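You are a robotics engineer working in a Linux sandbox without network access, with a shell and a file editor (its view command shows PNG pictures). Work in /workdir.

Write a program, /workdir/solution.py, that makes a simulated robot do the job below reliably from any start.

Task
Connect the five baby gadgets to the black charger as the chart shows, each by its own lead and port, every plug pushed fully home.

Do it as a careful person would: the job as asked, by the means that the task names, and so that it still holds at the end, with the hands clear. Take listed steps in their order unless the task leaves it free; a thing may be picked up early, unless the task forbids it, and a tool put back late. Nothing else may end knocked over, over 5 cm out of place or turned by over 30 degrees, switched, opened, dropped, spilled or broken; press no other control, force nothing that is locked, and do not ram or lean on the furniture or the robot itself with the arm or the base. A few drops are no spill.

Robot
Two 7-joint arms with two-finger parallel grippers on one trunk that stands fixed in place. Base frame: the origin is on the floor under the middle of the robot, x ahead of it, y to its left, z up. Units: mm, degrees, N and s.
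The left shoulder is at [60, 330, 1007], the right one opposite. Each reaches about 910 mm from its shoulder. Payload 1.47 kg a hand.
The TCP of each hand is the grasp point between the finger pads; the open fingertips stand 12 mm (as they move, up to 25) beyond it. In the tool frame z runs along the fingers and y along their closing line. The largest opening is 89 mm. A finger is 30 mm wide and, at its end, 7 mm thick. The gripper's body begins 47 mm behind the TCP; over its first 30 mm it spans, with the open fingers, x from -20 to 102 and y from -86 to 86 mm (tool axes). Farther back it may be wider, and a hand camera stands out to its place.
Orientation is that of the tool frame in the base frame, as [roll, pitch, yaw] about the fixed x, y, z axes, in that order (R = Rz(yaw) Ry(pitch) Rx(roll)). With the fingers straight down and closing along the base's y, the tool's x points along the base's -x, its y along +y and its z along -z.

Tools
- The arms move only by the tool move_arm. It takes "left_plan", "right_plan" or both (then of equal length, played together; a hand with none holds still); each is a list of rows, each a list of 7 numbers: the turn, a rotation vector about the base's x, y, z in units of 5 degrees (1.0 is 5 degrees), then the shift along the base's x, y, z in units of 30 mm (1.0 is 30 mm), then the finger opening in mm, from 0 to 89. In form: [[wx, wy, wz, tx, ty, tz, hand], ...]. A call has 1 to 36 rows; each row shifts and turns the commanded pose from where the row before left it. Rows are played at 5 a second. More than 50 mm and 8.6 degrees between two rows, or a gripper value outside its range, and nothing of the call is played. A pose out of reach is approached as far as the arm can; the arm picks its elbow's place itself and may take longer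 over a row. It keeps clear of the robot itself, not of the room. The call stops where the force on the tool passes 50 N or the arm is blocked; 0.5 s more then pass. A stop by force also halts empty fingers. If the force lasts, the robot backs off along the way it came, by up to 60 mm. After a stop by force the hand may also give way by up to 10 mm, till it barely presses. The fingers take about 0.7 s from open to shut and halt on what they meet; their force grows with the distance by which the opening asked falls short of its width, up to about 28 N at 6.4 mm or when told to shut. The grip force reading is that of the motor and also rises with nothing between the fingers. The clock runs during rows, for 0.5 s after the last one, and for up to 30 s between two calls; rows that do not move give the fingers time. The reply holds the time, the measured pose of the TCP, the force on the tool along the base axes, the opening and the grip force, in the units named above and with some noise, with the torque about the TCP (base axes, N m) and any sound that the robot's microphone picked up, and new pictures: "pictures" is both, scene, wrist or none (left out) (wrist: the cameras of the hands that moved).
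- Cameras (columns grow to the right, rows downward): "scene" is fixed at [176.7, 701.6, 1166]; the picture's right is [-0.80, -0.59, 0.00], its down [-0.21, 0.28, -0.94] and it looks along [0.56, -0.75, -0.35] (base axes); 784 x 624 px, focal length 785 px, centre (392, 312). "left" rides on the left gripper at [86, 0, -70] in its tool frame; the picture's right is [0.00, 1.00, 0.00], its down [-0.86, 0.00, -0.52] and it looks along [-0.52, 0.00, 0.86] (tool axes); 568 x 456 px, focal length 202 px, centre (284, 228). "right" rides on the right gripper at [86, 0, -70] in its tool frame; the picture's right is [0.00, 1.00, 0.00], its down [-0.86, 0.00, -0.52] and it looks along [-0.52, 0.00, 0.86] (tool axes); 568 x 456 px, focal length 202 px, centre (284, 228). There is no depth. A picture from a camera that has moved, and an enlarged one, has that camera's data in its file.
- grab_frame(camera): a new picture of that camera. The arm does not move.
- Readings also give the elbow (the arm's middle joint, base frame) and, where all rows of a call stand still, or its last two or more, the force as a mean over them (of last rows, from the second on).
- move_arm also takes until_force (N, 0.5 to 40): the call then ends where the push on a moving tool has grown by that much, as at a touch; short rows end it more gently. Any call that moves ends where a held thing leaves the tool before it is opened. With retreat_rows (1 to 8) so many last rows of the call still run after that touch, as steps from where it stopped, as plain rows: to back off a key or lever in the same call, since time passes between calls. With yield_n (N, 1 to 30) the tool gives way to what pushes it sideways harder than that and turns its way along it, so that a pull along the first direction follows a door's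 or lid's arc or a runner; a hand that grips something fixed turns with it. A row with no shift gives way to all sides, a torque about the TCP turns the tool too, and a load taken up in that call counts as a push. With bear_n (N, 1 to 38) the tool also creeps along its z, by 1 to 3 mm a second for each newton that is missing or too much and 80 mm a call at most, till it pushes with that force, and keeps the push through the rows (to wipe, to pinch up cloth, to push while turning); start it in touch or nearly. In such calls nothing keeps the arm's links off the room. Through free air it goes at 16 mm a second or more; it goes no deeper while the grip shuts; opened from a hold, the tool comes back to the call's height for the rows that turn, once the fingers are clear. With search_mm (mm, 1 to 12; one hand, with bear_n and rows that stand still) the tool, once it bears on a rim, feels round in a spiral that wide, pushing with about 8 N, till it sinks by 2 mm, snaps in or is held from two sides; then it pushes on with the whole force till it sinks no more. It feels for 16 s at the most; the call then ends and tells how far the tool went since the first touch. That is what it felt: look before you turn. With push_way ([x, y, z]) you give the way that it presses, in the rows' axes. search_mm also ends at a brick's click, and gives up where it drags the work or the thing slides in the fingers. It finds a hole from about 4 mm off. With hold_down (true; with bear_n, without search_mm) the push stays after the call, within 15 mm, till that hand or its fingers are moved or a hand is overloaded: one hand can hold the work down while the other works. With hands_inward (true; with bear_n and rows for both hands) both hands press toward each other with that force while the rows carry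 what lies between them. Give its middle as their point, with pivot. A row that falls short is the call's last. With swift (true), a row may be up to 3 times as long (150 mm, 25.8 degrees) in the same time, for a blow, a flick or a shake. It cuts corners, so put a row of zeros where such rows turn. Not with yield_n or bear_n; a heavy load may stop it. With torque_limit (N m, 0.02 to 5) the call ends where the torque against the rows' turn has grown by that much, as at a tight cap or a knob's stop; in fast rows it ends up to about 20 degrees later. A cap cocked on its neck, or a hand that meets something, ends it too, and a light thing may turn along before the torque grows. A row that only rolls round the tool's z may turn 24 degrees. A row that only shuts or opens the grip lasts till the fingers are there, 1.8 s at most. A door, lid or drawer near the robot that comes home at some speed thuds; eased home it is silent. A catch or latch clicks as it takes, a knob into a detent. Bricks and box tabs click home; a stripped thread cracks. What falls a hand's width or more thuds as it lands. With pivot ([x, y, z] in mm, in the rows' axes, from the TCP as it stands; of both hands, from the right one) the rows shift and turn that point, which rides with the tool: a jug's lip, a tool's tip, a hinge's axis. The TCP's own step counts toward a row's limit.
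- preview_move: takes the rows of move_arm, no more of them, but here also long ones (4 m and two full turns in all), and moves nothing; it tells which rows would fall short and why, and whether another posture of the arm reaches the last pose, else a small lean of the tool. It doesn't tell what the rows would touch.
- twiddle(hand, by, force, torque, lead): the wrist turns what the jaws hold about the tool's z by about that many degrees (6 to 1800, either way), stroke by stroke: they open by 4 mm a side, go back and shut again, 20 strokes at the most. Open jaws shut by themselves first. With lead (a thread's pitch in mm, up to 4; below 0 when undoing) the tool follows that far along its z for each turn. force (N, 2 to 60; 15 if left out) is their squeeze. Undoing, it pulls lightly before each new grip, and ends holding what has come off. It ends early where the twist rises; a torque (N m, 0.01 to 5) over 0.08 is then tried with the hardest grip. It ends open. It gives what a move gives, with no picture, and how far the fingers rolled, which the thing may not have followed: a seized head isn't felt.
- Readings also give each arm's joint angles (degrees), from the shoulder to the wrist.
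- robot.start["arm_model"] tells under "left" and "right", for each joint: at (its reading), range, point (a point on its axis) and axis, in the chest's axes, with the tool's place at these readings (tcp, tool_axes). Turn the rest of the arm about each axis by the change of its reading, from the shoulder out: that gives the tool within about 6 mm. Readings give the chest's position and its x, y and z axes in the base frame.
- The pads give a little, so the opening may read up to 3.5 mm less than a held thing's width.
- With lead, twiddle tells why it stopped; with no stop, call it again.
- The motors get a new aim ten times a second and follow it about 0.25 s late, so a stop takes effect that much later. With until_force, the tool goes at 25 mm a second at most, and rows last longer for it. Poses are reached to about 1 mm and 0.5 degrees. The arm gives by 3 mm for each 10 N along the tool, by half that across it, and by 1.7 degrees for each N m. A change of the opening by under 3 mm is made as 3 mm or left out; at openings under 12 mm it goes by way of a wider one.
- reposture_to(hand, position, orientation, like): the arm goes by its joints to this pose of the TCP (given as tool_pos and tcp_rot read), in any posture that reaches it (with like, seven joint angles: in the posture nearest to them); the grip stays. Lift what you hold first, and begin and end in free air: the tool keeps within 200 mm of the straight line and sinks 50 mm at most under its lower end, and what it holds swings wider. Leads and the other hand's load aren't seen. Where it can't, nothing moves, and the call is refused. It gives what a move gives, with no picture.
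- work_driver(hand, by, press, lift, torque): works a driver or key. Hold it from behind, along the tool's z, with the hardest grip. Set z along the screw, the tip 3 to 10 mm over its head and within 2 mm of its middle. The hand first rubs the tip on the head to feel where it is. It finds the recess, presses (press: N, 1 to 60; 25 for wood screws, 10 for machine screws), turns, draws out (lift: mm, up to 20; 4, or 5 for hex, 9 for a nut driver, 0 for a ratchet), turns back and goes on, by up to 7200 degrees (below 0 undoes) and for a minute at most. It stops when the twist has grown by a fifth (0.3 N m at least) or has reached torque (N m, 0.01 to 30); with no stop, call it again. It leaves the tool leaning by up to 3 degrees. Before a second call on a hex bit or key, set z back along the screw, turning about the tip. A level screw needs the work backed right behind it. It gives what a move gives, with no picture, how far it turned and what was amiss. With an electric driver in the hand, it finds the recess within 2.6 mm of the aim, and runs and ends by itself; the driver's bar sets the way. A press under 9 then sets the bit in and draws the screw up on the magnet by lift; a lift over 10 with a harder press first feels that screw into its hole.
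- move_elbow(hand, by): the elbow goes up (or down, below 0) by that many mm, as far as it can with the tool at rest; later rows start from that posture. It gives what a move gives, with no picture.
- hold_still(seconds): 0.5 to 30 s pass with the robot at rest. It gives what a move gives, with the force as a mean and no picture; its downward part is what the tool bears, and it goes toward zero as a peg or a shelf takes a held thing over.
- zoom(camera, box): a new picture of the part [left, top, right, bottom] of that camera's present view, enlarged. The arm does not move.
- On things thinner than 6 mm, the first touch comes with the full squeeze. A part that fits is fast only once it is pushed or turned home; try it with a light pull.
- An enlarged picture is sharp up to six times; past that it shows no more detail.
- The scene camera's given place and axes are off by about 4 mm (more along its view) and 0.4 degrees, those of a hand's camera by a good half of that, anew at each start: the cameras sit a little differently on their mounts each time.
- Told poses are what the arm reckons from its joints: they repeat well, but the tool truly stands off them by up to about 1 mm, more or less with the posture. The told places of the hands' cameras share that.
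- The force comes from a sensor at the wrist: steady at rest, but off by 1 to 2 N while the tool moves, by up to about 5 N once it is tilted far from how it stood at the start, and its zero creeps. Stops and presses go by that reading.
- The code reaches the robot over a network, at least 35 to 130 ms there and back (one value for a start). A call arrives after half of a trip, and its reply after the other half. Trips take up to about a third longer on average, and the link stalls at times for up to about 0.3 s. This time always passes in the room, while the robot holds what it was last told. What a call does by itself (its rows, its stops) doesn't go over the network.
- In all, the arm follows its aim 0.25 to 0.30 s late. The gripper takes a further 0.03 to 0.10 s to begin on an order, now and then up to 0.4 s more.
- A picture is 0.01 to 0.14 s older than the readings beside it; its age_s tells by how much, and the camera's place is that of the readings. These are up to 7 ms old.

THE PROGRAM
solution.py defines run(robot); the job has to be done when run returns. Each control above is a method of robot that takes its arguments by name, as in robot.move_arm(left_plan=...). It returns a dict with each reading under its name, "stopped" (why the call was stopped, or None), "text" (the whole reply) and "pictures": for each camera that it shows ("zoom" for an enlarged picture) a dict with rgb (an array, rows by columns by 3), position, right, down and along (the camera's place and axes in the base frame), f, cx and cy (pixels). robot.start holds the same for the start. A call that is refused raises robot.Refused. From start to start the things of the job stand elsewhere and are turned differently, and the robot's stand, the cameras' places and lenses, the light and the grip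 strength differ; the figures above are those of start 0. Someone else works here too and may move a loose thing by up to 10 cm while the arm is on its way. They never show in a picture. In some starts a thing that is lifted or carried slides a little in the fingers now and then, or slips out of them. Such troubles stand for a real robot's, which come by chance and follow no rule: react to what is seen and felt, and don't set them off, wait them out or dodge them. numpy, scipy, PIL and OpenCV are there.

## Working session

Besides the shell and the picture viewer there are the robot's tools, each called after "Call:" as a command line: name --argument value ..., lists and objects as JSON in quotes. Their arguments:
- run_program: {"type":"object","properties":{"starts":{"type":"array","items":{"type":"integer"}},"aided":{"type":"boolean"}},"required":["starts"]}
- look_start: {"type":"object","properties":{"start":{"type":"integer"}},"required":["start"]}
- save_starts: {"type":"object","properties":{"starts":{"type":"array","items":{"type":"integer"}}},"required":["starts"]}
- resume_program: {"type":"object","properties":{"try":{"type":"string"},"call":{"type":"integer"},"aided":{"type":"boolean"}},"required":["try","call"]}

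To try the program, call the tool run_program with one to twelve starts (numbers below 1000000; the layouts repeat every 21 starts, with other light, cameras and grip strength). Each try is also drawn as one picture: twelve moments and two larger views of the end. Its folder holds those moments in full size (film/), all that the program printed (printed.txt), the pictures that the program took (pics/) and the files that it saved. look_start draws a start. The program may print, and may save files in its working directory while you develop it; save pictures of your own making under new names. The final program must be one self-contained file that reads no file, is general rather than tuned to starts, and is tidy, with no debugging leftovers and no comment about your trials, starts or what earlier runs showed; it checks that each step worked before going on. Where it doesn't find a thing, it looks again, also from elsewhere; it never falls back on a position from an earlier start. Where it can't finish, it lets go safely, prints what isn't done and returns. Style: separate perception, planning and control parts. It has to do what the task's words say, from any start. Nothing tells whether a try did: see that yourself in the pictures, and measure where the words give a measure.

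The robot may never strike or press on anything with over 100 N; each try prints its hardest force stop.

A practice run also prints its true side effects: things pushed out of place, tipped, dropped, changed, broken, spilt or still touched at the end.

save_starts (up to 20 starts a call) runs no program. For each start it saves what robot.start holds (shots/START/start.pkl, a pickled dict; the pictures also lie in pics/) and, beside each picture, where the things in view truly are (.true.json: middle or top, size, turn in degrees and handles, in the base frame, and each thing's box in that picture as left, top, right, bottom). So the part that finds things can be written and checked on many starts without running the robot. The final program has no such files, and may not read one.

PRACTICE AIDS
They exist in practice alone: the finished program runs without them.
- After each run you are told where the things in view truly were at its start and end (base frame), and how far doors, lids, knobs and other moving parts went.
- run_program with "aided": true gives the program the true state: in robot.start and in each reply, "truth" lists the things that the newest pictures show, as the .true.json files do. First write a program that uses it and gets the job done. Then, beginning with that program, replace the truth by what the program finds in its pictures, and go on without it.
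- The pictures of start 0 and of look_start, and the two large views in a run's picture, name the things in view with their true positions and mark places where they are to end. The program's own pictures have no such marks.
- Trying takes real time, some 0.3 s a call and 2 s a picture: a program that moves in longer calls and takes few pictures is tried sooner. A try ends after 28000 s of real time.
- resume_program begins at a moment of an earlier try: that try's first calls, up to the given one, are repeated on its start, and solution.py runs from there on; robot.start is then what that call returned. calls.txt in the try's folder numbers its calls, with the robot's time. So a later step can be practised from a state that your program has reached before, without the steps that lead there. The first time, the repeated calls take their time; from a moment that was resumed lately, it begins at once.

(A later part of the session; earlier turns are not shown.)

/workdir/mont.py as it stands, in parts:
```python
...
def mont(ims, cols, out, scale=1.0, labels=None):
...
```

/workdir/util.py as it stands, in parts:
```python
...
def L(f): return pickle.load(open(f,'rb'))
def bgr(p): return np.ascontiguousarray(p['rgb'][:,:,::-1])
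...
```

```bash
cd /workdir; ls; ls runs; cat base1.py; cat util.py; cat mont.py; cat solution.py | tail -60
```

```text
an1.py
an2.py
base0.py
base1.py
kin.py
mont.py
pics
runs
shots
solution.py
start0
util.py
v
003_start0
004_start0
005_start0
006_start0
007_start0
008_start0
009_start13
009_start14
009_start18
009_start2
009_start4
009_start5
009_start7
009_start8
import numpy as np, cv2, pickle, time
from scipy.spatial.transform import Rotation as Rot
DOWN=np.diag([-1.,1.,-1.])
def ori(yaw=0,tilt=0,roll=0):
    return Rot.from_euler('z',yaw,degrees=True).as_matrix()@Rot.from_euler('x',roll,degrees=True).as_matrix()@Rot.from_euler('y',-tilt,degrees=True).as_matrix()@DOWN
def proj(p,X):
    d=np.array(X,float)-p['position']; z=d@p['along']
    return np.array([p['cx']+p['f']*(d@p['right'])/z,p['cy']+p['f']*(d@p['down'])/z])
def dirv(yaw): return np.array([np.cos(np.radians(yaw)),np.sin(np.radians(yaw)),0])
class Bot:
    def __init__(s,robot):
        s.r=robot; s.last=robot.start; s.open={h:robot.start[h+'_grip_width'] for h in('left','right')}; s.n=0
    def pose(s,h):
        return np.array(s.last[h+'_tool_pos'],float),Rot.from_euler('xyz',s.last[h+'_tcp_rot'],degrees=True).as_matrix()
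    def rows(s,h,p,R,op,step=40,rstep=8):
        p0,R0=s.pose(h)
        p=p0 if p is None else np.array(p,float); R=R0 if R is None else R
        w=np.degrees(Rot.from_matrix(R@R0.T).as_rotvec()); d=p-p0
        n=max(1,int(np.ceil(max(np.linalg.norm(d)/step,np.linalg.norm(w)/rstep))))
        return [[*(w/n/5),*(d/n/30),op] for _ in range(n)]
    def rep(s,h,tag):
        l=s.last
        print(tag,h[0],'at',l[h+'_tool_pos'],l[h+'_tcp_rot'],'F',l[h+'_ft_force'],'T',l[h+'_ft_torque'],'w',l[h+'_grip_width'],l[h+'_gripper_force'],l['stopped'] or '','t',l['t'],[x for x in l['text'].split('\n') if not x.startswith(('left','right','chest','t:'))] or '')
    def raw(s,h,rows,tag='raw',**kw):
        s.last=s.r.move_arm(**{h+'_plan':rows},**kw); s.rep(h,tag); return s.last
    def rel(s,h,d,n=1,still=2,tag='rel',**kw):
        op=min(89,s.open[h])
        return s.raw(h,[[0,0,0,*(np.array(d)/30/n),op]]*n+[[0,0,0,0,0,0,op]]*still,tag,**kw)
    def grip(s,h,op):
        s.open[h]=op; return s.rel(h,[0,0,0],1,2,'grip')
    def go(s,h,p=None,R=None,op=None,step=40,still=2,**kw):
        if op is not None: s.open[h]=op
        op=min(89,s.open[h])
        rows=s.rows(h,p,R,op,step)+[[0,0,0,0,0,0,op]]*still
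        while rows:
            s.last=s.r.move_arm(**{h+'_plan':rows[:36]},**kw); rows=rows[36:]
        s.rep(h,'go %s'%(None if p is None else np.round(p,1)))
        return s.last
    def shot(s,cam,box=None,name=None):
        r=s.r.grab_frame(camera=cam) if box is None else s.r.zoom(camera=cam,box=[int(b) for b in box])
        p=r['pictures'][cam if box is None else 'zoom']
        s.n+=1
        p=dict(p); p['reading']={k:v for k,v in s.last.items() if k!='pictures'}; p['truth']=r.get('truth')
        pickle.dump(p,open('%03d_%s.pkl'%(s.n,name or cam),'wb'))
        return p
    def zoomat(b,cam,X,k,name=None):
        if cam=='scene': p=b.r.start['pictures']['scene']; W,H=784,624
        else:
            q,Q=b.pose(cam); W,H=568,456
            p=dict(position=q+Q@[86,0,-70],right=Q@[0,1,0],down=Q@[-.855,0,-.518],along=Q@[-.518,0,.855],f=202.2,cx=284,cy=228)
        u=proj(p,X); w=W/k/2; h=H/k/2
        u=np.clip(u,[w,h],[W-w,H-h])
        return b.shot(cam,[u[0]-w,u[1]-h,u[0]+w,u[1]+h],name)
import pickle,glob,cv2,numpy as np
from mont import mont
from scipy.spatial.transform import Rotation as Rot
def L(f): return pickle.load(open(f,'rb'))
def bgr(p): return np.ascontiguousarray(p['rgb'][:,:,::-1])
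def proj(p,X):
    d=np.array(X,float)-p['position']; z=d@p['along']
    return np.stack([p['cx']+p['f']*(d@p['right'])/z,p['cy']+p['f']*(d@p['down'])/z],-1)
def rays(p,uv):
    uv=np.asarray(uv,float)
    return p['along']+((uv[...,0:1]-p['cx'])*p['right']+(uv[...,1:2]-p['cy'])*p['down'])/p['f']
def hit(p,uv,P,n):
    d=rays(p,uv); t=((np.array(P,float)-p['position'])@n)/(d@n)
    return p['position']+d*t[...,None]
def rect(p,O,a,b,wa,wb,res):
    ua=np.arange(-wa,wa,res)+res/2; ub=np.arange(-wb,wb,res)+res/2
    X=np.array(O,float)+ua[None,:,None]*np.array(a)+ub[:,None,None]*np.array(b)
    uv=(proj(p,X)-0.5).astype(np.float32)
    return cv2.remap(bgr(p),uv[...,0],uv[...,1],cv2.INTER_LINEAR)
def grid(im,wa,wb,res,st):
    ov=im.copy()
    for i in np.arange(-(wa//st)*st,wa,st): cv2.line(ov,(int((i+wa)/res),0),(int((i+wa)/res),9999),(0,0,255) if i==0 else (255,255,255),1)
    for i in np.arange(-(wb//st)*st,wb,st): cv2.line(ov,(0,int((i+wb)/res)),(9999,int((i+wb)/res)),(0,0,255) if i==0 else (255,255,255),1)
    return cv2.addWeighted(im,0.75,ov,0.25,0)
def tri(obs):
    A=np.zeros((3,3));b=np.zeros(3)
    for p,uv in obs:
        d=rays(p,uv); d/=np.linalg.norm(d); M=np.eye(3)-np.outer(d,d); A+=M; b+=M@p['position']
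    return np.linalg.solve(A,b)
import sys, cv2, numpy as np
def mont(ims, cols, out, scale=1.0, labels=None):
    ims=[cv2.imread(i) if isinstance(i,str) else i for i in ims]
    ims=[cv2.resize(i,None,fx=scale,fy=scale,interpolation=cv2.INTER_AREA if scale<1 else cv2.INTER_CUBIC) if scale!=1 else i.copy() for i in ims]
    h=max(i.shape[0] for i in ims); w=max(i.shape[1] for i in ims)
    rows=(len(ims)+cols-1)//cols
    M=np.zeros((rows*h,cols*w,3),np.uint8)
    for k,i in enumerate(ims):
        if i.ndim==2: i=cv2.cvtColor(i,cv2.COLOR_GRAY2BGR)
        if labels: cv2.putText(i,str(labels[k]),(4,16),0,0.55,(0,255,255),2)
        M[(k//cols)*h:(k//cols)*h+i.shape[0],(k%cols)*w:(k%cols)*w+i.shape[1]]=i
    cv2.imwrite(out,M)
if __name__=='__main__':
    mont(sys.argv[4:],int(sys.argv[2]),sys.argv[1],float(sys.argv[3]),[s.split('/')[-1][:22] for s in sys.argv[4:]])
        s.r=robot; s.last=robot.start; s.open={h:robot.start[h+'_grip_width'] for h in('left','right')}; s.n=0
    def pose(s,h):
        return np.array(s.last[h+'_tool_pos'],float),Rot.from_euler('xyz',s.last[h+'_tcp_rot'],degrees=True).as_matrix()
    def rows(s,h,p,R,op,step=40,rstep=8):
        p0,R0=s.pose(h)
        p=p0 if p is None else np.array(p,float); R=R0 if R is None else R
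        w=np.degrees(Rot.from_matrix(R@R0.T).as_rotvec()); d=p-p0
        n=max(1,int(np.ceil(max(np.linalg.norm(d)/step,np.linalg.norm(w)/rstep))))
        return [[*(w/n/5),*(d/n/30),op] for _ in range(n)]
    def rep(s,h,tag):
        l=s.last
        print(tag,h[0],'at',l[h+'_tool_pos'],l[h+'_tcp_rot'],'F',l[h+'_ft_force'],'T',l[h+'_ft_torque'],'w',l[h+'_grip_width'],l[h+'_gripper_force'],l['stopped'] or '','t',l['t'],[x for x in l['text'].split('\n') if not x.startswith(('left','right','chest','t:'))] or '')
    def raw(s,h,rows,tag='raw',**kw):
        s.last=s.r.move_arm(**{h+'_plan':rows},**kw); s.rep(h,tag); return s.last
    def rel(s,h,d,n=1,still=2,tag='rel',**kw):
        op=min(89,s.open[h])
        return s.raw(h,[[0,0,0,*(np.array(d)/30/n),op]]*n+[[0,0,0,0,0,0,op]]*still,tag,**kw)
    def grip(s,h,op):
        s.open[h]=op; return s.rel(h,[0,0,0],1,2,'grip')
    def go(s,h,p=None,R=None,op=None,step=40,still=2,**kw):
        if op is not None: s.open[h]=op
        op=min(89,s.open[h])
        rows=s.rows(h,p,R,op,step)+[[0,0,0,0,0,0,op]]*still
        while rows:
            s.last=s.r.move_arm(**{h+'_plan':rows[:36]},**kw); rows=rows[36:]
        s.rep(h,'go %s'%(None if p is None else np.round(p,1)))
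        return s.last
    def shot(s,cam,box=None,name=None):
        r=s.r.grab_frame(camera=cam) if box is None else s.r.zoom(camera=cam,box=[int(b) for b in box])
        p=r['pictures'][cam if box is None else 'zoom']
        s.n+=1
        p=dict(p); p['reading']={k:v for k,v in s.last.items() if k!='pictures'}; p['truth']=r.get('truth')
        pickle.dump(p,open('%03d_%s.pkl'%(s.n,name or cam),'wb'))
        return p
    def zoomat(b,cam,X,k,name=None):
        if cam=='scene': p=b.r.start['pictures']['scene']; W,H=784,624
        else:
            q,Q=b.pose(cam); W,H=568,456
            p=dict(position=q+Q@[86,0,-70],right=Q@[0,1,0],down=Q@[-.855,0,-.518],along=Q@[-.518,0,.855],f=202.2,cx=284,cy=228)
        u=proj(p,X); w=W/k/2; h=H/k/2
        u=np.clip(u,[w,h],[W-w,H-h])
        return b.shot(cam,[u[0]-w,u[1]-h,u[0]+w,u[1]+h],name)
def both(b,tl,tr,op):
    rl=b.rows('left',*tl,op); rr=b.rows('right',*tr,op); n=max(len(rl),len(rr))
    f=lambda r:[[*(np.array(r[0][:6])*len(r)/n),op]]*n+[[0]*6+[op]]
    b.last=b.r.move_arm(left_plan=f(rl),right_plan=f(rr)); b.rep('left','');b.rep('right','')
    b.open={'left':op,'right':op}
def run(robot):
    b=Bot(robot); H=('left','right')
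    both(b,([440,230,930],ori(0)),([440,-230,930],ori(0)),89)
    for h in H: b.shot(h,[160,190,408,389],h+'cal89')
    both(b,([440,230,930],ori(0)),([440,-230,930],ori(0)),20)
    for h in H: b.shot(h,[227,235,341,326],h+'cal20')
    both(b,([620,230,960],ori(0,-8)),([620,-230,960],ori(0,-8)),89)
    for h in H: b.shot(h,None,h+'survey')
    for y in (390,260,130):
        both(b,([550,y,900],ori(0,30)),([550,y-480,900],ori(0,30)),89)
        for h in H: b.shot(h,[142,57,426,285],h+'row')
    both(b,([570,90,1080],ori(0,50)),([450,-400,950],ori(0,10)),89)
    b.shot('left',None,'chartfull'); b.shot('left',[142,57,426,285],'chart')
```

```bash
cd /workdir; cat kin.py; cat an1.py; cat an2.py; ls runs/009_start2; cat runs/009_start2/printed.txt | head -60
```

```text
import numpy as np, pickle
from scipy.spatial.transform import Rotation as Rot
from scipy.optimize import least_squares
from base1 import ori
M=pickle.load(open('shots/0/start.pkl','rb'))['arm_model']
def rod(a,t):
    K=np.array([[0,-a[2],a[1]],[a[2],0,-a[0]],[-a[1],a[0],0]])
    return np.eye(3)+np.sin(t)*K+(1-np.cos(t))*K@K
def fk(h,q):
    m=M[h]; R=np.eye(3); t=np.zeros(3); pts=[]
    for i in range(7):
        a=np.array(m['axis'][i]); a/=np.linalg.norm(a); p=np.array(m['point'][i])
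        pts.append(R@p+t+[0,0,1007])
        Ri=rod(a,np.radians(q[i]-m['at'][i])); t=t+R@(p-Ri@p); R=R@Ri
    return R@np.array(m['tcp'])+t+[0,0,1007],R@np.array(m['tool_axes']).T,pts
def ik(h,p,R,q0,w=0.01):
    lo,hi=np.array(M[h]['range']).T
    def f(q):
        a,A,_=fk(h,q)
        return np.r_[a-p,np.degrees(Rot.from_matrix(A@R.T).as_rotvec())*4,w*(q-q0)]
    s=least_squares(f,np.clip(q0,lo+.1,hi-.1),bounds=(lo,hi))
    return s.x,np.linalg.norm(s.fun[:6])
if __name__=='__main__':
    print(fk('left',[13.9, 32.8, -7.0, 98.7, 5.1, 48.9, -175.3])[:2])
    for tilt in (15,25):
      for p in ([714,160,800],[714,72,800],[664,215,800],[664,110,800],[664,72,800]):
        q,e=ik('left',np.array(p),ori(0,tilt),np.array([20,30,0,95,0,40,170.]))
        print(tilt,p,q.round(),round(e,1),fk('left',q)[2][3].round())
from util import *
fs=sorted(glob.glob('runs/005_start0/*.pkl'))
def blobs(p):
    g=p['rgb'].astype(np.float32).max(2)
    bg=cv2.morphologyEx(g,cv2.MORPH_CLOSE,np.ones((61,61),np.uint8))
    m=(g<0.42*bg).astype(np.uint8)
    n,lab,st,c=cv2.connectedComponentsWithStats(m)
    out=[]
    for i in range(1,n):
        if st[i,4]>150 and st[i,4]<3000:
            cs=cv2.findContours((lab==i).astype(np.uint8),0,1)[0][0]
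            if st[i,4]/cv2.contourArea(cv2.convexHull(cs))>0.95 and st[i,3]>8: out.append((c[i]+0.5,st[i,4]))
    return out
ims=[]
for y in (365,249,130,20,-84,-190,-300):
    ps=[L(f) for f in fs if f.endswith('gz%d.pkl'%y)]
    bl=[blobs(p) for p in ps]
    res=[]
    for a in bl[0]:
      for b in bl[1]:
        for c in bl[2]:
            X=tri(list(zip(ps,[a[0],b[0],c[0]])))
            e=max(np.linalg.norm(proj(p,X)-u[0]) for p,u in zip(ps,[a,b,c]))
            if e<5 and 765<X[2]<785: res.append(X); print(y,X.round(2),round(e,1))
ims=[]
for n,c,yaw in [('Sb',(596,329),101),('Lg',(575,207),97),('Sp',(566,-296),-90)]:
    p=L([f for f in fs if n+'top' in f][0]); d=np.array([np.cos(np.radians(yaw)),np.sin(np.radians(yaw)),0])
    ims.append(grid(rect(p,[*c,748],d,np.cross(d,[0,0,1]),35,15,0.1),35,15,0.1,5))
    p=L([f for f in fs if n+'side' in f][0])
    ims.append(grid(rect(p,[*c,746],d,[0,0,-1],35,15,0.1),35,15,0.1,5))
mont(ims,2,'v/a.png')
from util import *
fs=sorted(glob.glob('runs/005_start0/*.pkl'))
S={365:[730.92,359.82,779.65],249:[719.93,245.44,779.51],130:[722.38,120.11,779.67],20:[716.06,6.31,779.59],-84:[736.4,-85.39,777.34],-190:[736.05,-194.28,777.26],-300:[719.73,-304.43,776.87]}
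ims=[]
for y,X in S.items():
    ps=[L(f) for f in fs if f.endswith('gz%d.pkl'%y)]
    out=[]
    for p in ps:
        sc=[]
        ys=np.arange(-12,12,0.25)
        for a in ys:
            r=np.array([np.sin(np.radians(a)),-np.cos(np.radians(a)),0])
            im=rect(p,np.array(X)+[0,0,20],r,[0,0,-1],36,9,0.2).astype(float).sum(2)
            sc.append((np.diff(im.mean(1))**2).sum())
        out.append(ys[np.argmax(sc)])
    a=np.median(out); print(y,out)
    r=np.array([np.sin(np.radians(a)),-np.cos(np.radians(a)),0])
    ims.append(grid(rect(ps[1],X,r,[0,0,-1],52,48,0.25),52,48,0.25,10))
mont(ims,4,'v/a.png')
001_leftcal89.pkl
002_rightcal89.pkl
003_leftcal20.pkl
004_rightcal20.pkl
005_leftsurvey.pkl
006_rightsurvey.pkl
007_leftrow.pkl
008_rightrow.pkl
009_leftrow.pkl
010_rightrow.pkl
011_leftrow.pkl
012_rightrow.pkl
013_chartfull.pkl
014_chart.pkl
calls.txt
film
film.png
pics
printed.txt
solution.py
 l at [439.4, 229.9, 930.0] [180.0, 0.0, -180.0] F [-0.1, -0.5, 0.4] T [0.07, -0.02, 0.01] w 88.8 0.0  t 1.6 
 r at [439.8, -229.9, 930.5] [180.0, 0.0, -180.0] F [-0.1, -0.4, 0.0] T [0.06, -0.02, -0.01] w 88.8 0.0  t 1.6 
 l at [440.6, 230.4, 929.6] [180.0, 0.0, 179.9] F [-0.3, -0.2, 0.2] T [0.04, -0.04, 0.0] w 19.5 0.0  t 3.3 
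 r at [439.9, -229.8, 929.3] [180.0, 0.1, -180.0] F [-0.2, -0.3, -0.2] T [0.05, -0.03, -0.01] w 19.5 0.0  t 3.3 
 l at [619.8, 229.6, 960.8] [-179.9, -7.9, 179.8] F [0.0, -0.1, 0.3] T [0.02, -0.01, -0.01] w 88.3 0.1  t 5.3 
 r at [620.3, -230.0, 959.9] [-179.9, -7.9, -180.0] F [0.1, -0.5, 0.2] T [0.07, 0.02, -0.04] w 88.3 0.2  t 5.3 
 l at [549.9, 390.2, 899.3] [-179.9, 29.8, -179.7] F [0.0, 0.0, 0.4] T [0.03, 0.07, 0.04] w 88.3 0.0  t 8.1 
 r at [549.2, -90.1, 900.5] [179.9, 29.7, 179.8] F [0.4, -0.4, 0.2] T [0.06, 0.06, 0.11] w 88.3 0.1  t 8.1 
 l at [550.1, 261.0, 900.7] [179.8, 30.3, 179.9] F [-0.1, -0.2, 0.1] T [0.06, 0.04, 0.05] w 88.3 0.0  t 10.6 
 r at [549.9, -218.6, 899.3] [-179.9, 30.2, -179.7] F [0.1, -0.3, -0.3] T [0.06, 0.0, 0.11] w 88.3 0.1  t 10.6 
 l at [550.3, 129.8, 899.5] [180.0, 29.8, 179.9] F [-0.2, 0.1, -0.2] T [0.01, -0.02, 0.01] w 88.3 0.1  t 13.0 
 r at [550.2, -326.9, 900.3] [-179.4, 29.9, 179.7] F [0.5, -0.7, -0.2] T [0.11, 0.05, 0.14] w 88.3 0.1  t 13.0 
 l at [553.8, 120.8, 935.3] [179.9, 33.8, 179.9] F [-0.2, 0.2, 0.2] T [0.0, 0.02, 0.02] w 88.3 0.1  t 14.7 
 r at [550.2, -327.0, 900.3] [-179.4, 29.9, 179.6] F [0.6, -0.6, -0.1] T [0.1, 0.06, 0.13] w 88.3 0.0  t 14.7 
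```

```bash
cd /workdir; cat > t.py <<'E'
from util import *
ims=[];lb=[]
for s in (2,5,8,13):
    for n in ('005_leftsurvey','006_rightsurvey'):
        ims.append(bgr(L(f'runs/009_start{s}/{n}.pkl'))[::-1,::-1].copy()); lb.append(f'{s} {n}')
mont(ims,2,'v/a.png',1.0,lb)
ims=[];lb=[]
for s in (4,):
    for f in sorted(glob.glob(f'runs/009_start{s}/*.pkl')):
        if 'survey' in f: continue
        ims.append(bgr(L(f))[::-1,::-1].copy()); lb.append(f.split('/')[-1])
mont(ims,3,'v/b.png',1.0,lb)
E
python t.py
```

```text
(no output)
```

View /workdir/v/a.png

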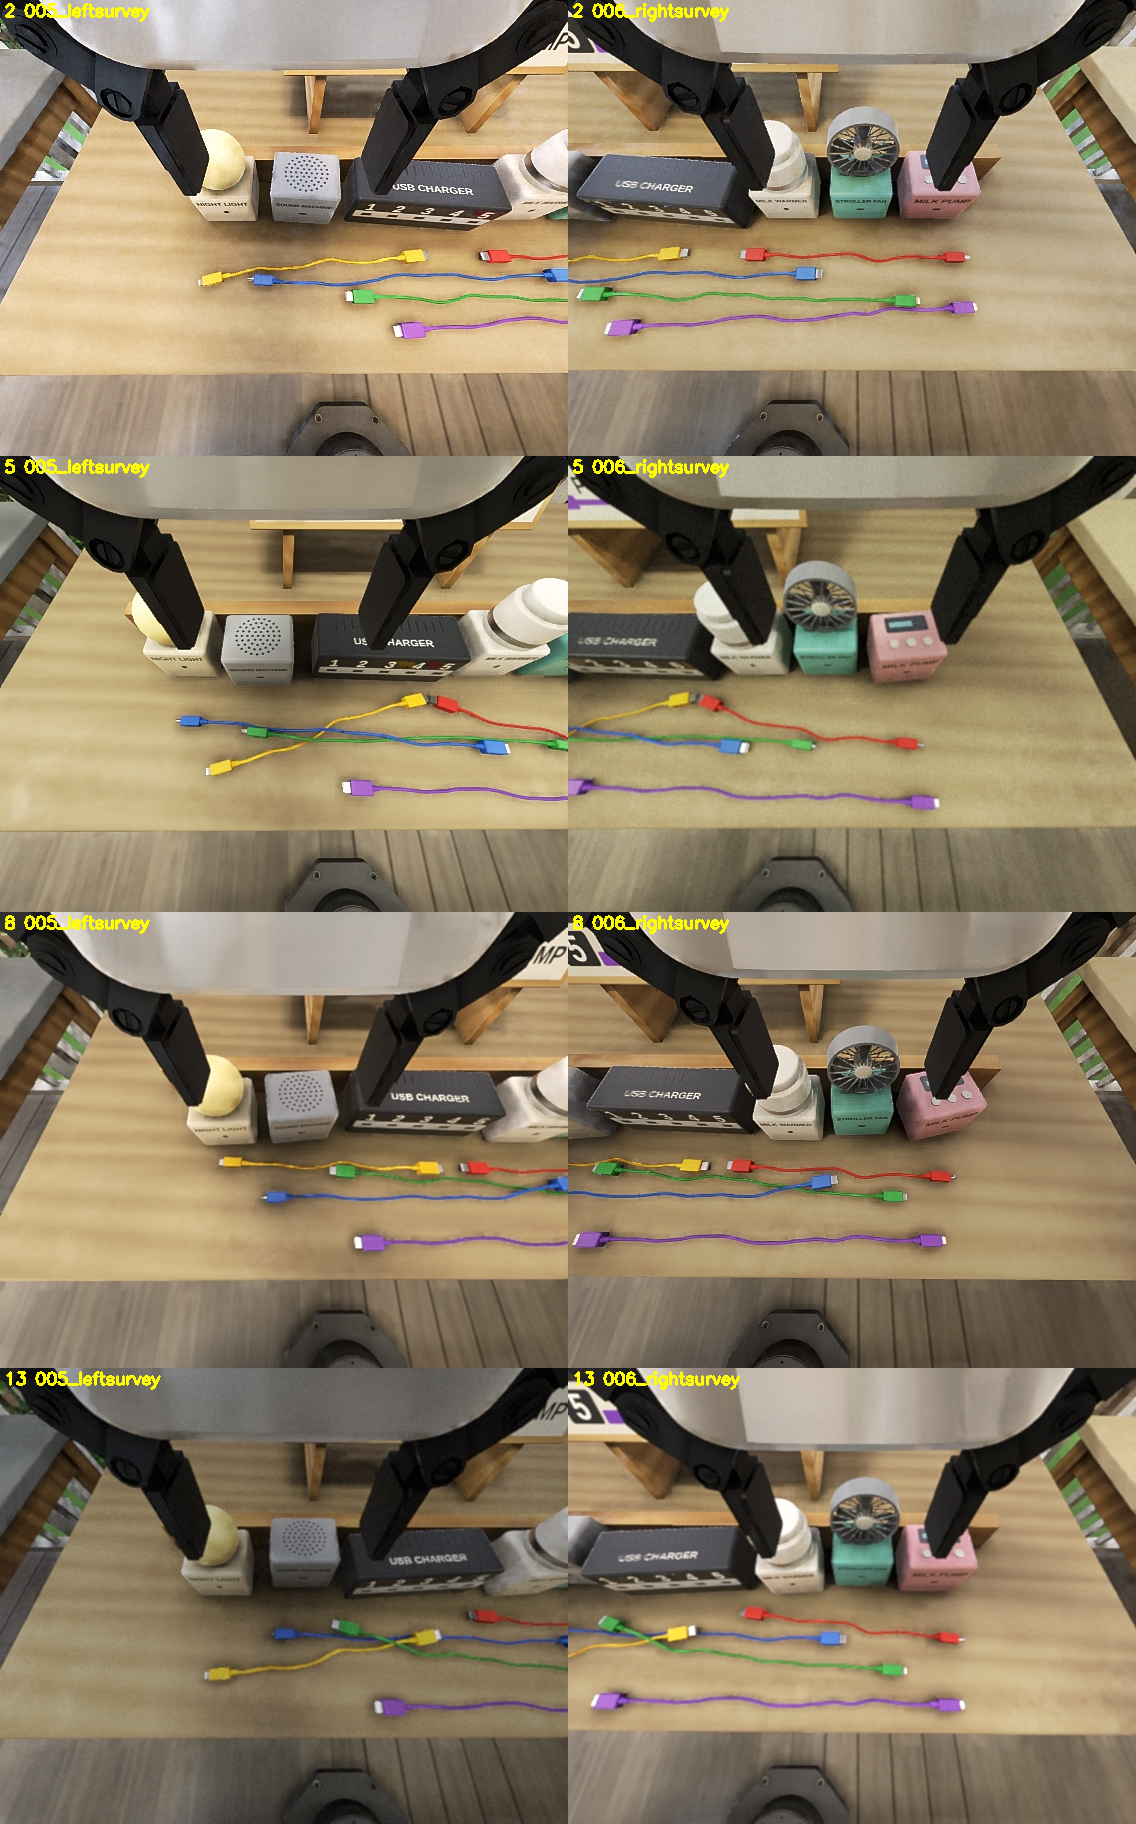

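View /workdir/v/b.png

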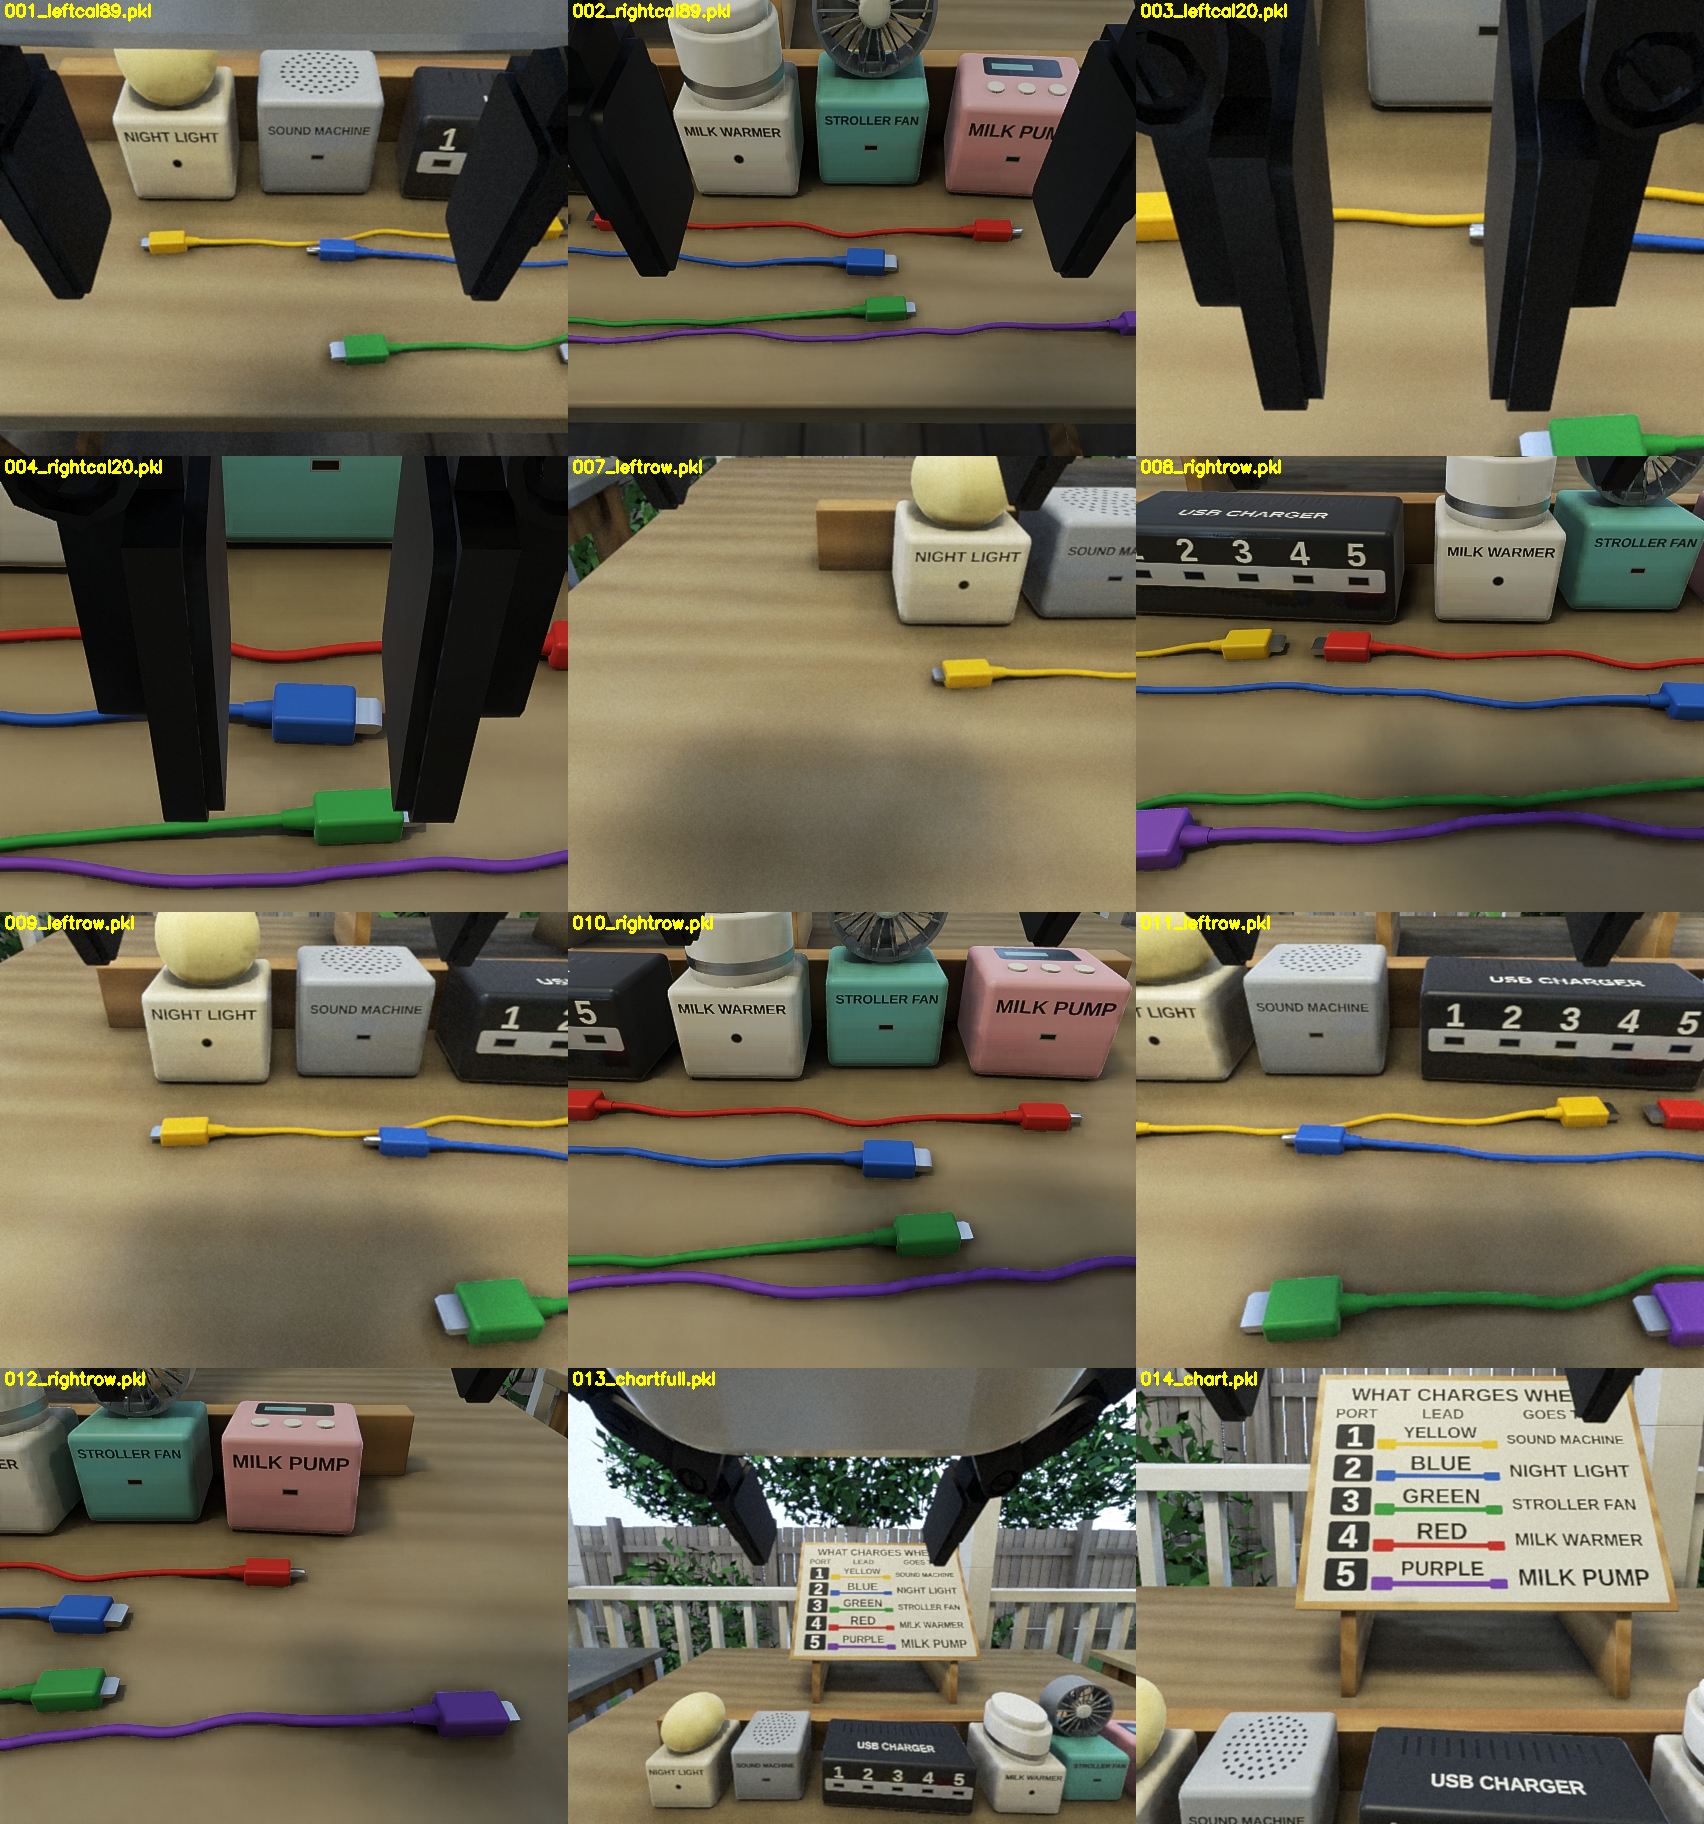

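```bash
cd /workdir; cat > t.py <<'E'
from util import *
M=pickle.load(open('shots/0/start.pkl','rb'))['arm_model']
for h in M: print(h,M[h]['range'])
for s in (2,4,7,13,8):
    st=L(f'shots/{s}/start.pkl'); print(s,'start',st['left_joint angles'],st['right_joint angles'])
    for n in ('001_leftcal89','012_rightrow'):
        r=L(f'runs/009_start{s}/{n}.pkl')['reading']; print('   ',r['left_joint angles'],r['right_joint angles'],r['right_elbow'])
print(L(f'runs/009_start2/012_rightrow.pkl')['reading']['text'][-400:])
print(list(st.keys()))
import json
print(sorted(glob.glob('runs/009_start2/pics/*'))[:6]); print(open(sorted(glob.glob('runs/009_start2/pics/*.json'))[0]).read())
# hue-sat histogram
ims=[]
for s in (2,4,5,7,8,13,14,18):
  for h in ('left','right'):
    H=np.zeros((128,180))
    for f in glob.glob(f'runs/009_start{s}/*{h}row.pkl'):
        hsv=cv2.cvtColor(cv2.GaussianBlur(L(f)['rgb'],(0,0),0.8),cv2.COLOR_RGB2HSV).reshape(-1,3)
        hsv=hsv[hsv[:,2]>45]
        np.add.at(H,(127-hsv[:,1]//2,(hsv[:,0].astype(int)+15)%180),1)
    im=cv2.applyColorMap(np.clip(np.log1p(H)*36,0,255).astype(np.uint8),cv2.COLORMAP_JET)
    im=cv2.resize(im,None,fx=2,fy=2,interpolation=0)
    for x in range(30,360,60): cv2.line(im,(x,0),(x,256),(255,255,255),1)
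    for y in (64,128): cv2.line(im,(0,y),(360,y),(255,255,255),1)
    ims.append(im)
mont(ims,4,'v/a.png')
E
python t.py; sed -n 1,12p runs/009_start2/calls.txt | cut -c1-200
```

```text
left [[-175.0, 175.0], [-116.0, 118.0], [-175.0, 175.0], [-3.0, 181.0], [-175.0, 175.0], [-95.0, 178.0], [-175.0, 175.0]]
right [[-175.0, 175.0], [-116.0, 118.0], [-175.0, 175.0], [-3.0, 181.0], [-175.0, 175.0], [-95.0, 178.0], [-175.0, 175.0]]
2 start [40.1, -13.4, -13.6, 115.9, -3.2, 77.2, -152.5] [79.9, -31.9, -45.3, 117.2, -22.1, 86.7, -139.4]
    [35.5, -13.0, -19.9, 136.2, -5.3, 56.2, -161.0] [81.3, -26.7, -61.2, 134.9, -26.7, 61.5, -143.6] [89.0, -445.0, 1279.9]
    [-103.6, -6.0, 126.3, 135.4, -26.7, 15.1, -131.9] [173.6, 3.8, -173.5, 146.7, -3.9, 7.2, -175.5] [92.8, -328.1, 1303.0]
4 start [40.2, -9.7, -12.5, 119.8, -2.3, 69.8, -151.4] [59.8, -33.4, -22.4, 119.6, -12.1, 91.7, -139.6]
    [34.7, -12.8, -19.0, 136.1, -5.0, 56.2, -161.2] [58.5, -16.4, -41.7, 135.9, -12.9, 57.1, -154.9] [66.0, -387.1, 1299.1]
    [-101.7, -6.2, 124.2, 135.6, -27.4, 14.6, -131.0] [38.0, -4.8, -41.8, 146.6, -8.2, 7.2, -176.5] [92.9, -349.1, 1302.1]
7 start [64.8, -14.2, -39.5, 110.3, -9.1, 80.9, -152.4] [79.0, -34.0, -43.6, 115.3, -22.7, 90.6, -139.6]
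    [60.1, -16.7, -43.1, 135.9, -13.5, 57.3, -154.3] [82.1, -27.4, -61.9, 135.0, -27.4, 61.7, -143.1] [89.8, -448.1, 1278.9]
    [-97.9, -6.8, 120.8, 135.4, -24.6, 15.2, -133.2] [175.9, 3.8, -175.8, 146.8, -4.0, 7.0, -175.8] [93.0, -329.1, 1302.9]
13 start [51.3, -18.0, -13.4, 113.0, -4.1, 84.6, -141.0] [81.2, -28.6, -48.5, 121.9, -21.5, 78.9, -139.2]
    [43.4, -13.6, -27.5, 136.1, -7.5, 56.3, -159.2] [80.4, -26.2, -60.7, 135.1, -26.0, 61.0, -144.2] [87.8, -441.7, 1281.1]
    [-103.0, -5.7, 125.4, 135.5, -27.4, 15.1, -131.3] [174.2, 3.6, -174.1, 146.8, -3.4, 7.0, -176.2] [94.1, -327.9, 1303.0]
8 start [-26.7, 7.6, -15.3, 93.3, 2.0, 79.5, 137.8] [116.5, -40.3, -88.8, 98.5, -40.5, 84.3, -146.9]
    [-48.6, -24.4, 58.7, 135.3, 23.9, 60.2, 175.4] [94.9, -42.7, -69.2, 133.2, -42.2, 70.9, -131.2] [125.1, -510.1, 1235.1]
    [-71.1, -38.4, 96.5, 132.1, 57.5, 25.0, 166.7] [80.9, -35.1, -85.5, 139.8, -73.6, 29.3, -130.5] [85.0, -501.0, 1249.0]
.8, -328.1, 1303.0]
right hand out of reach, approached as far as the arm can: row 4 (row 4: joint 1, 3, 7 at its end (1 is at the shoulder); short by 23.0 mm and 1.0 degrees)
left joints allow a turn about the tool's z of: [40.0, -360.0]
right joints allow a turn about the tool's z of: [360.0, 0.0]
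chest position: [-0.3, 0.1, 1007.0]
chest axes: [[1.0, 0.0, 0.0], [0.0, 1.0, 0.0], [0.0, 0.0, 1.0]]
['stopped', 'text', 't', 'left_tool_pos', 'left_tcp_rot', 'left_ft_force', 'left_ft_torque', 'left_grip_width', 'left_gripper_force', 'left_joint angles', 'left_elbow', 'right_tool_pos', 'right_tcp_rot', 'right_ft_force', 'right_ft_torque', 'right_grip_width', 'right_gripper_force', 'right_joint angles', 'right_elbow', 'chest position', 'chest axes', 'pictures', 'arm_model']
['runs/009_start2/pics/000_left.json', 'runs/009_start2/pics/000_left.png', 'runs/009_start2/pics/000_right.json', 'runs/009_start2/pics/000_right.png', 'runs/009_start2/pics/000_scene.json', 'runs/009_start2/pics/000_scene.png']
{"position": [349.2, 157.7, 1126.8], "right": [0.0006, 1.0, 0.0026], "down": [0.8568, -0.0019, 0.5158], "along": [0.5158, 0.002, -0.8568], "f": 202.2, "cx": 284.0, "cy": 228.0, "age_s": 0.027}
1 1.6 s move_arm
2 1.6 s zoom
3 1.7 s zoom
4 3.3 s move_arm
5 3.4 s zoom
6 3.4 s zoom
7 5.3 s move_arm
8 5.4 s grab_frame
9 5.4 s grab_frame
10 8.1 s move_arm
11 8.1 s zoom
12 8.2 s zoom
```

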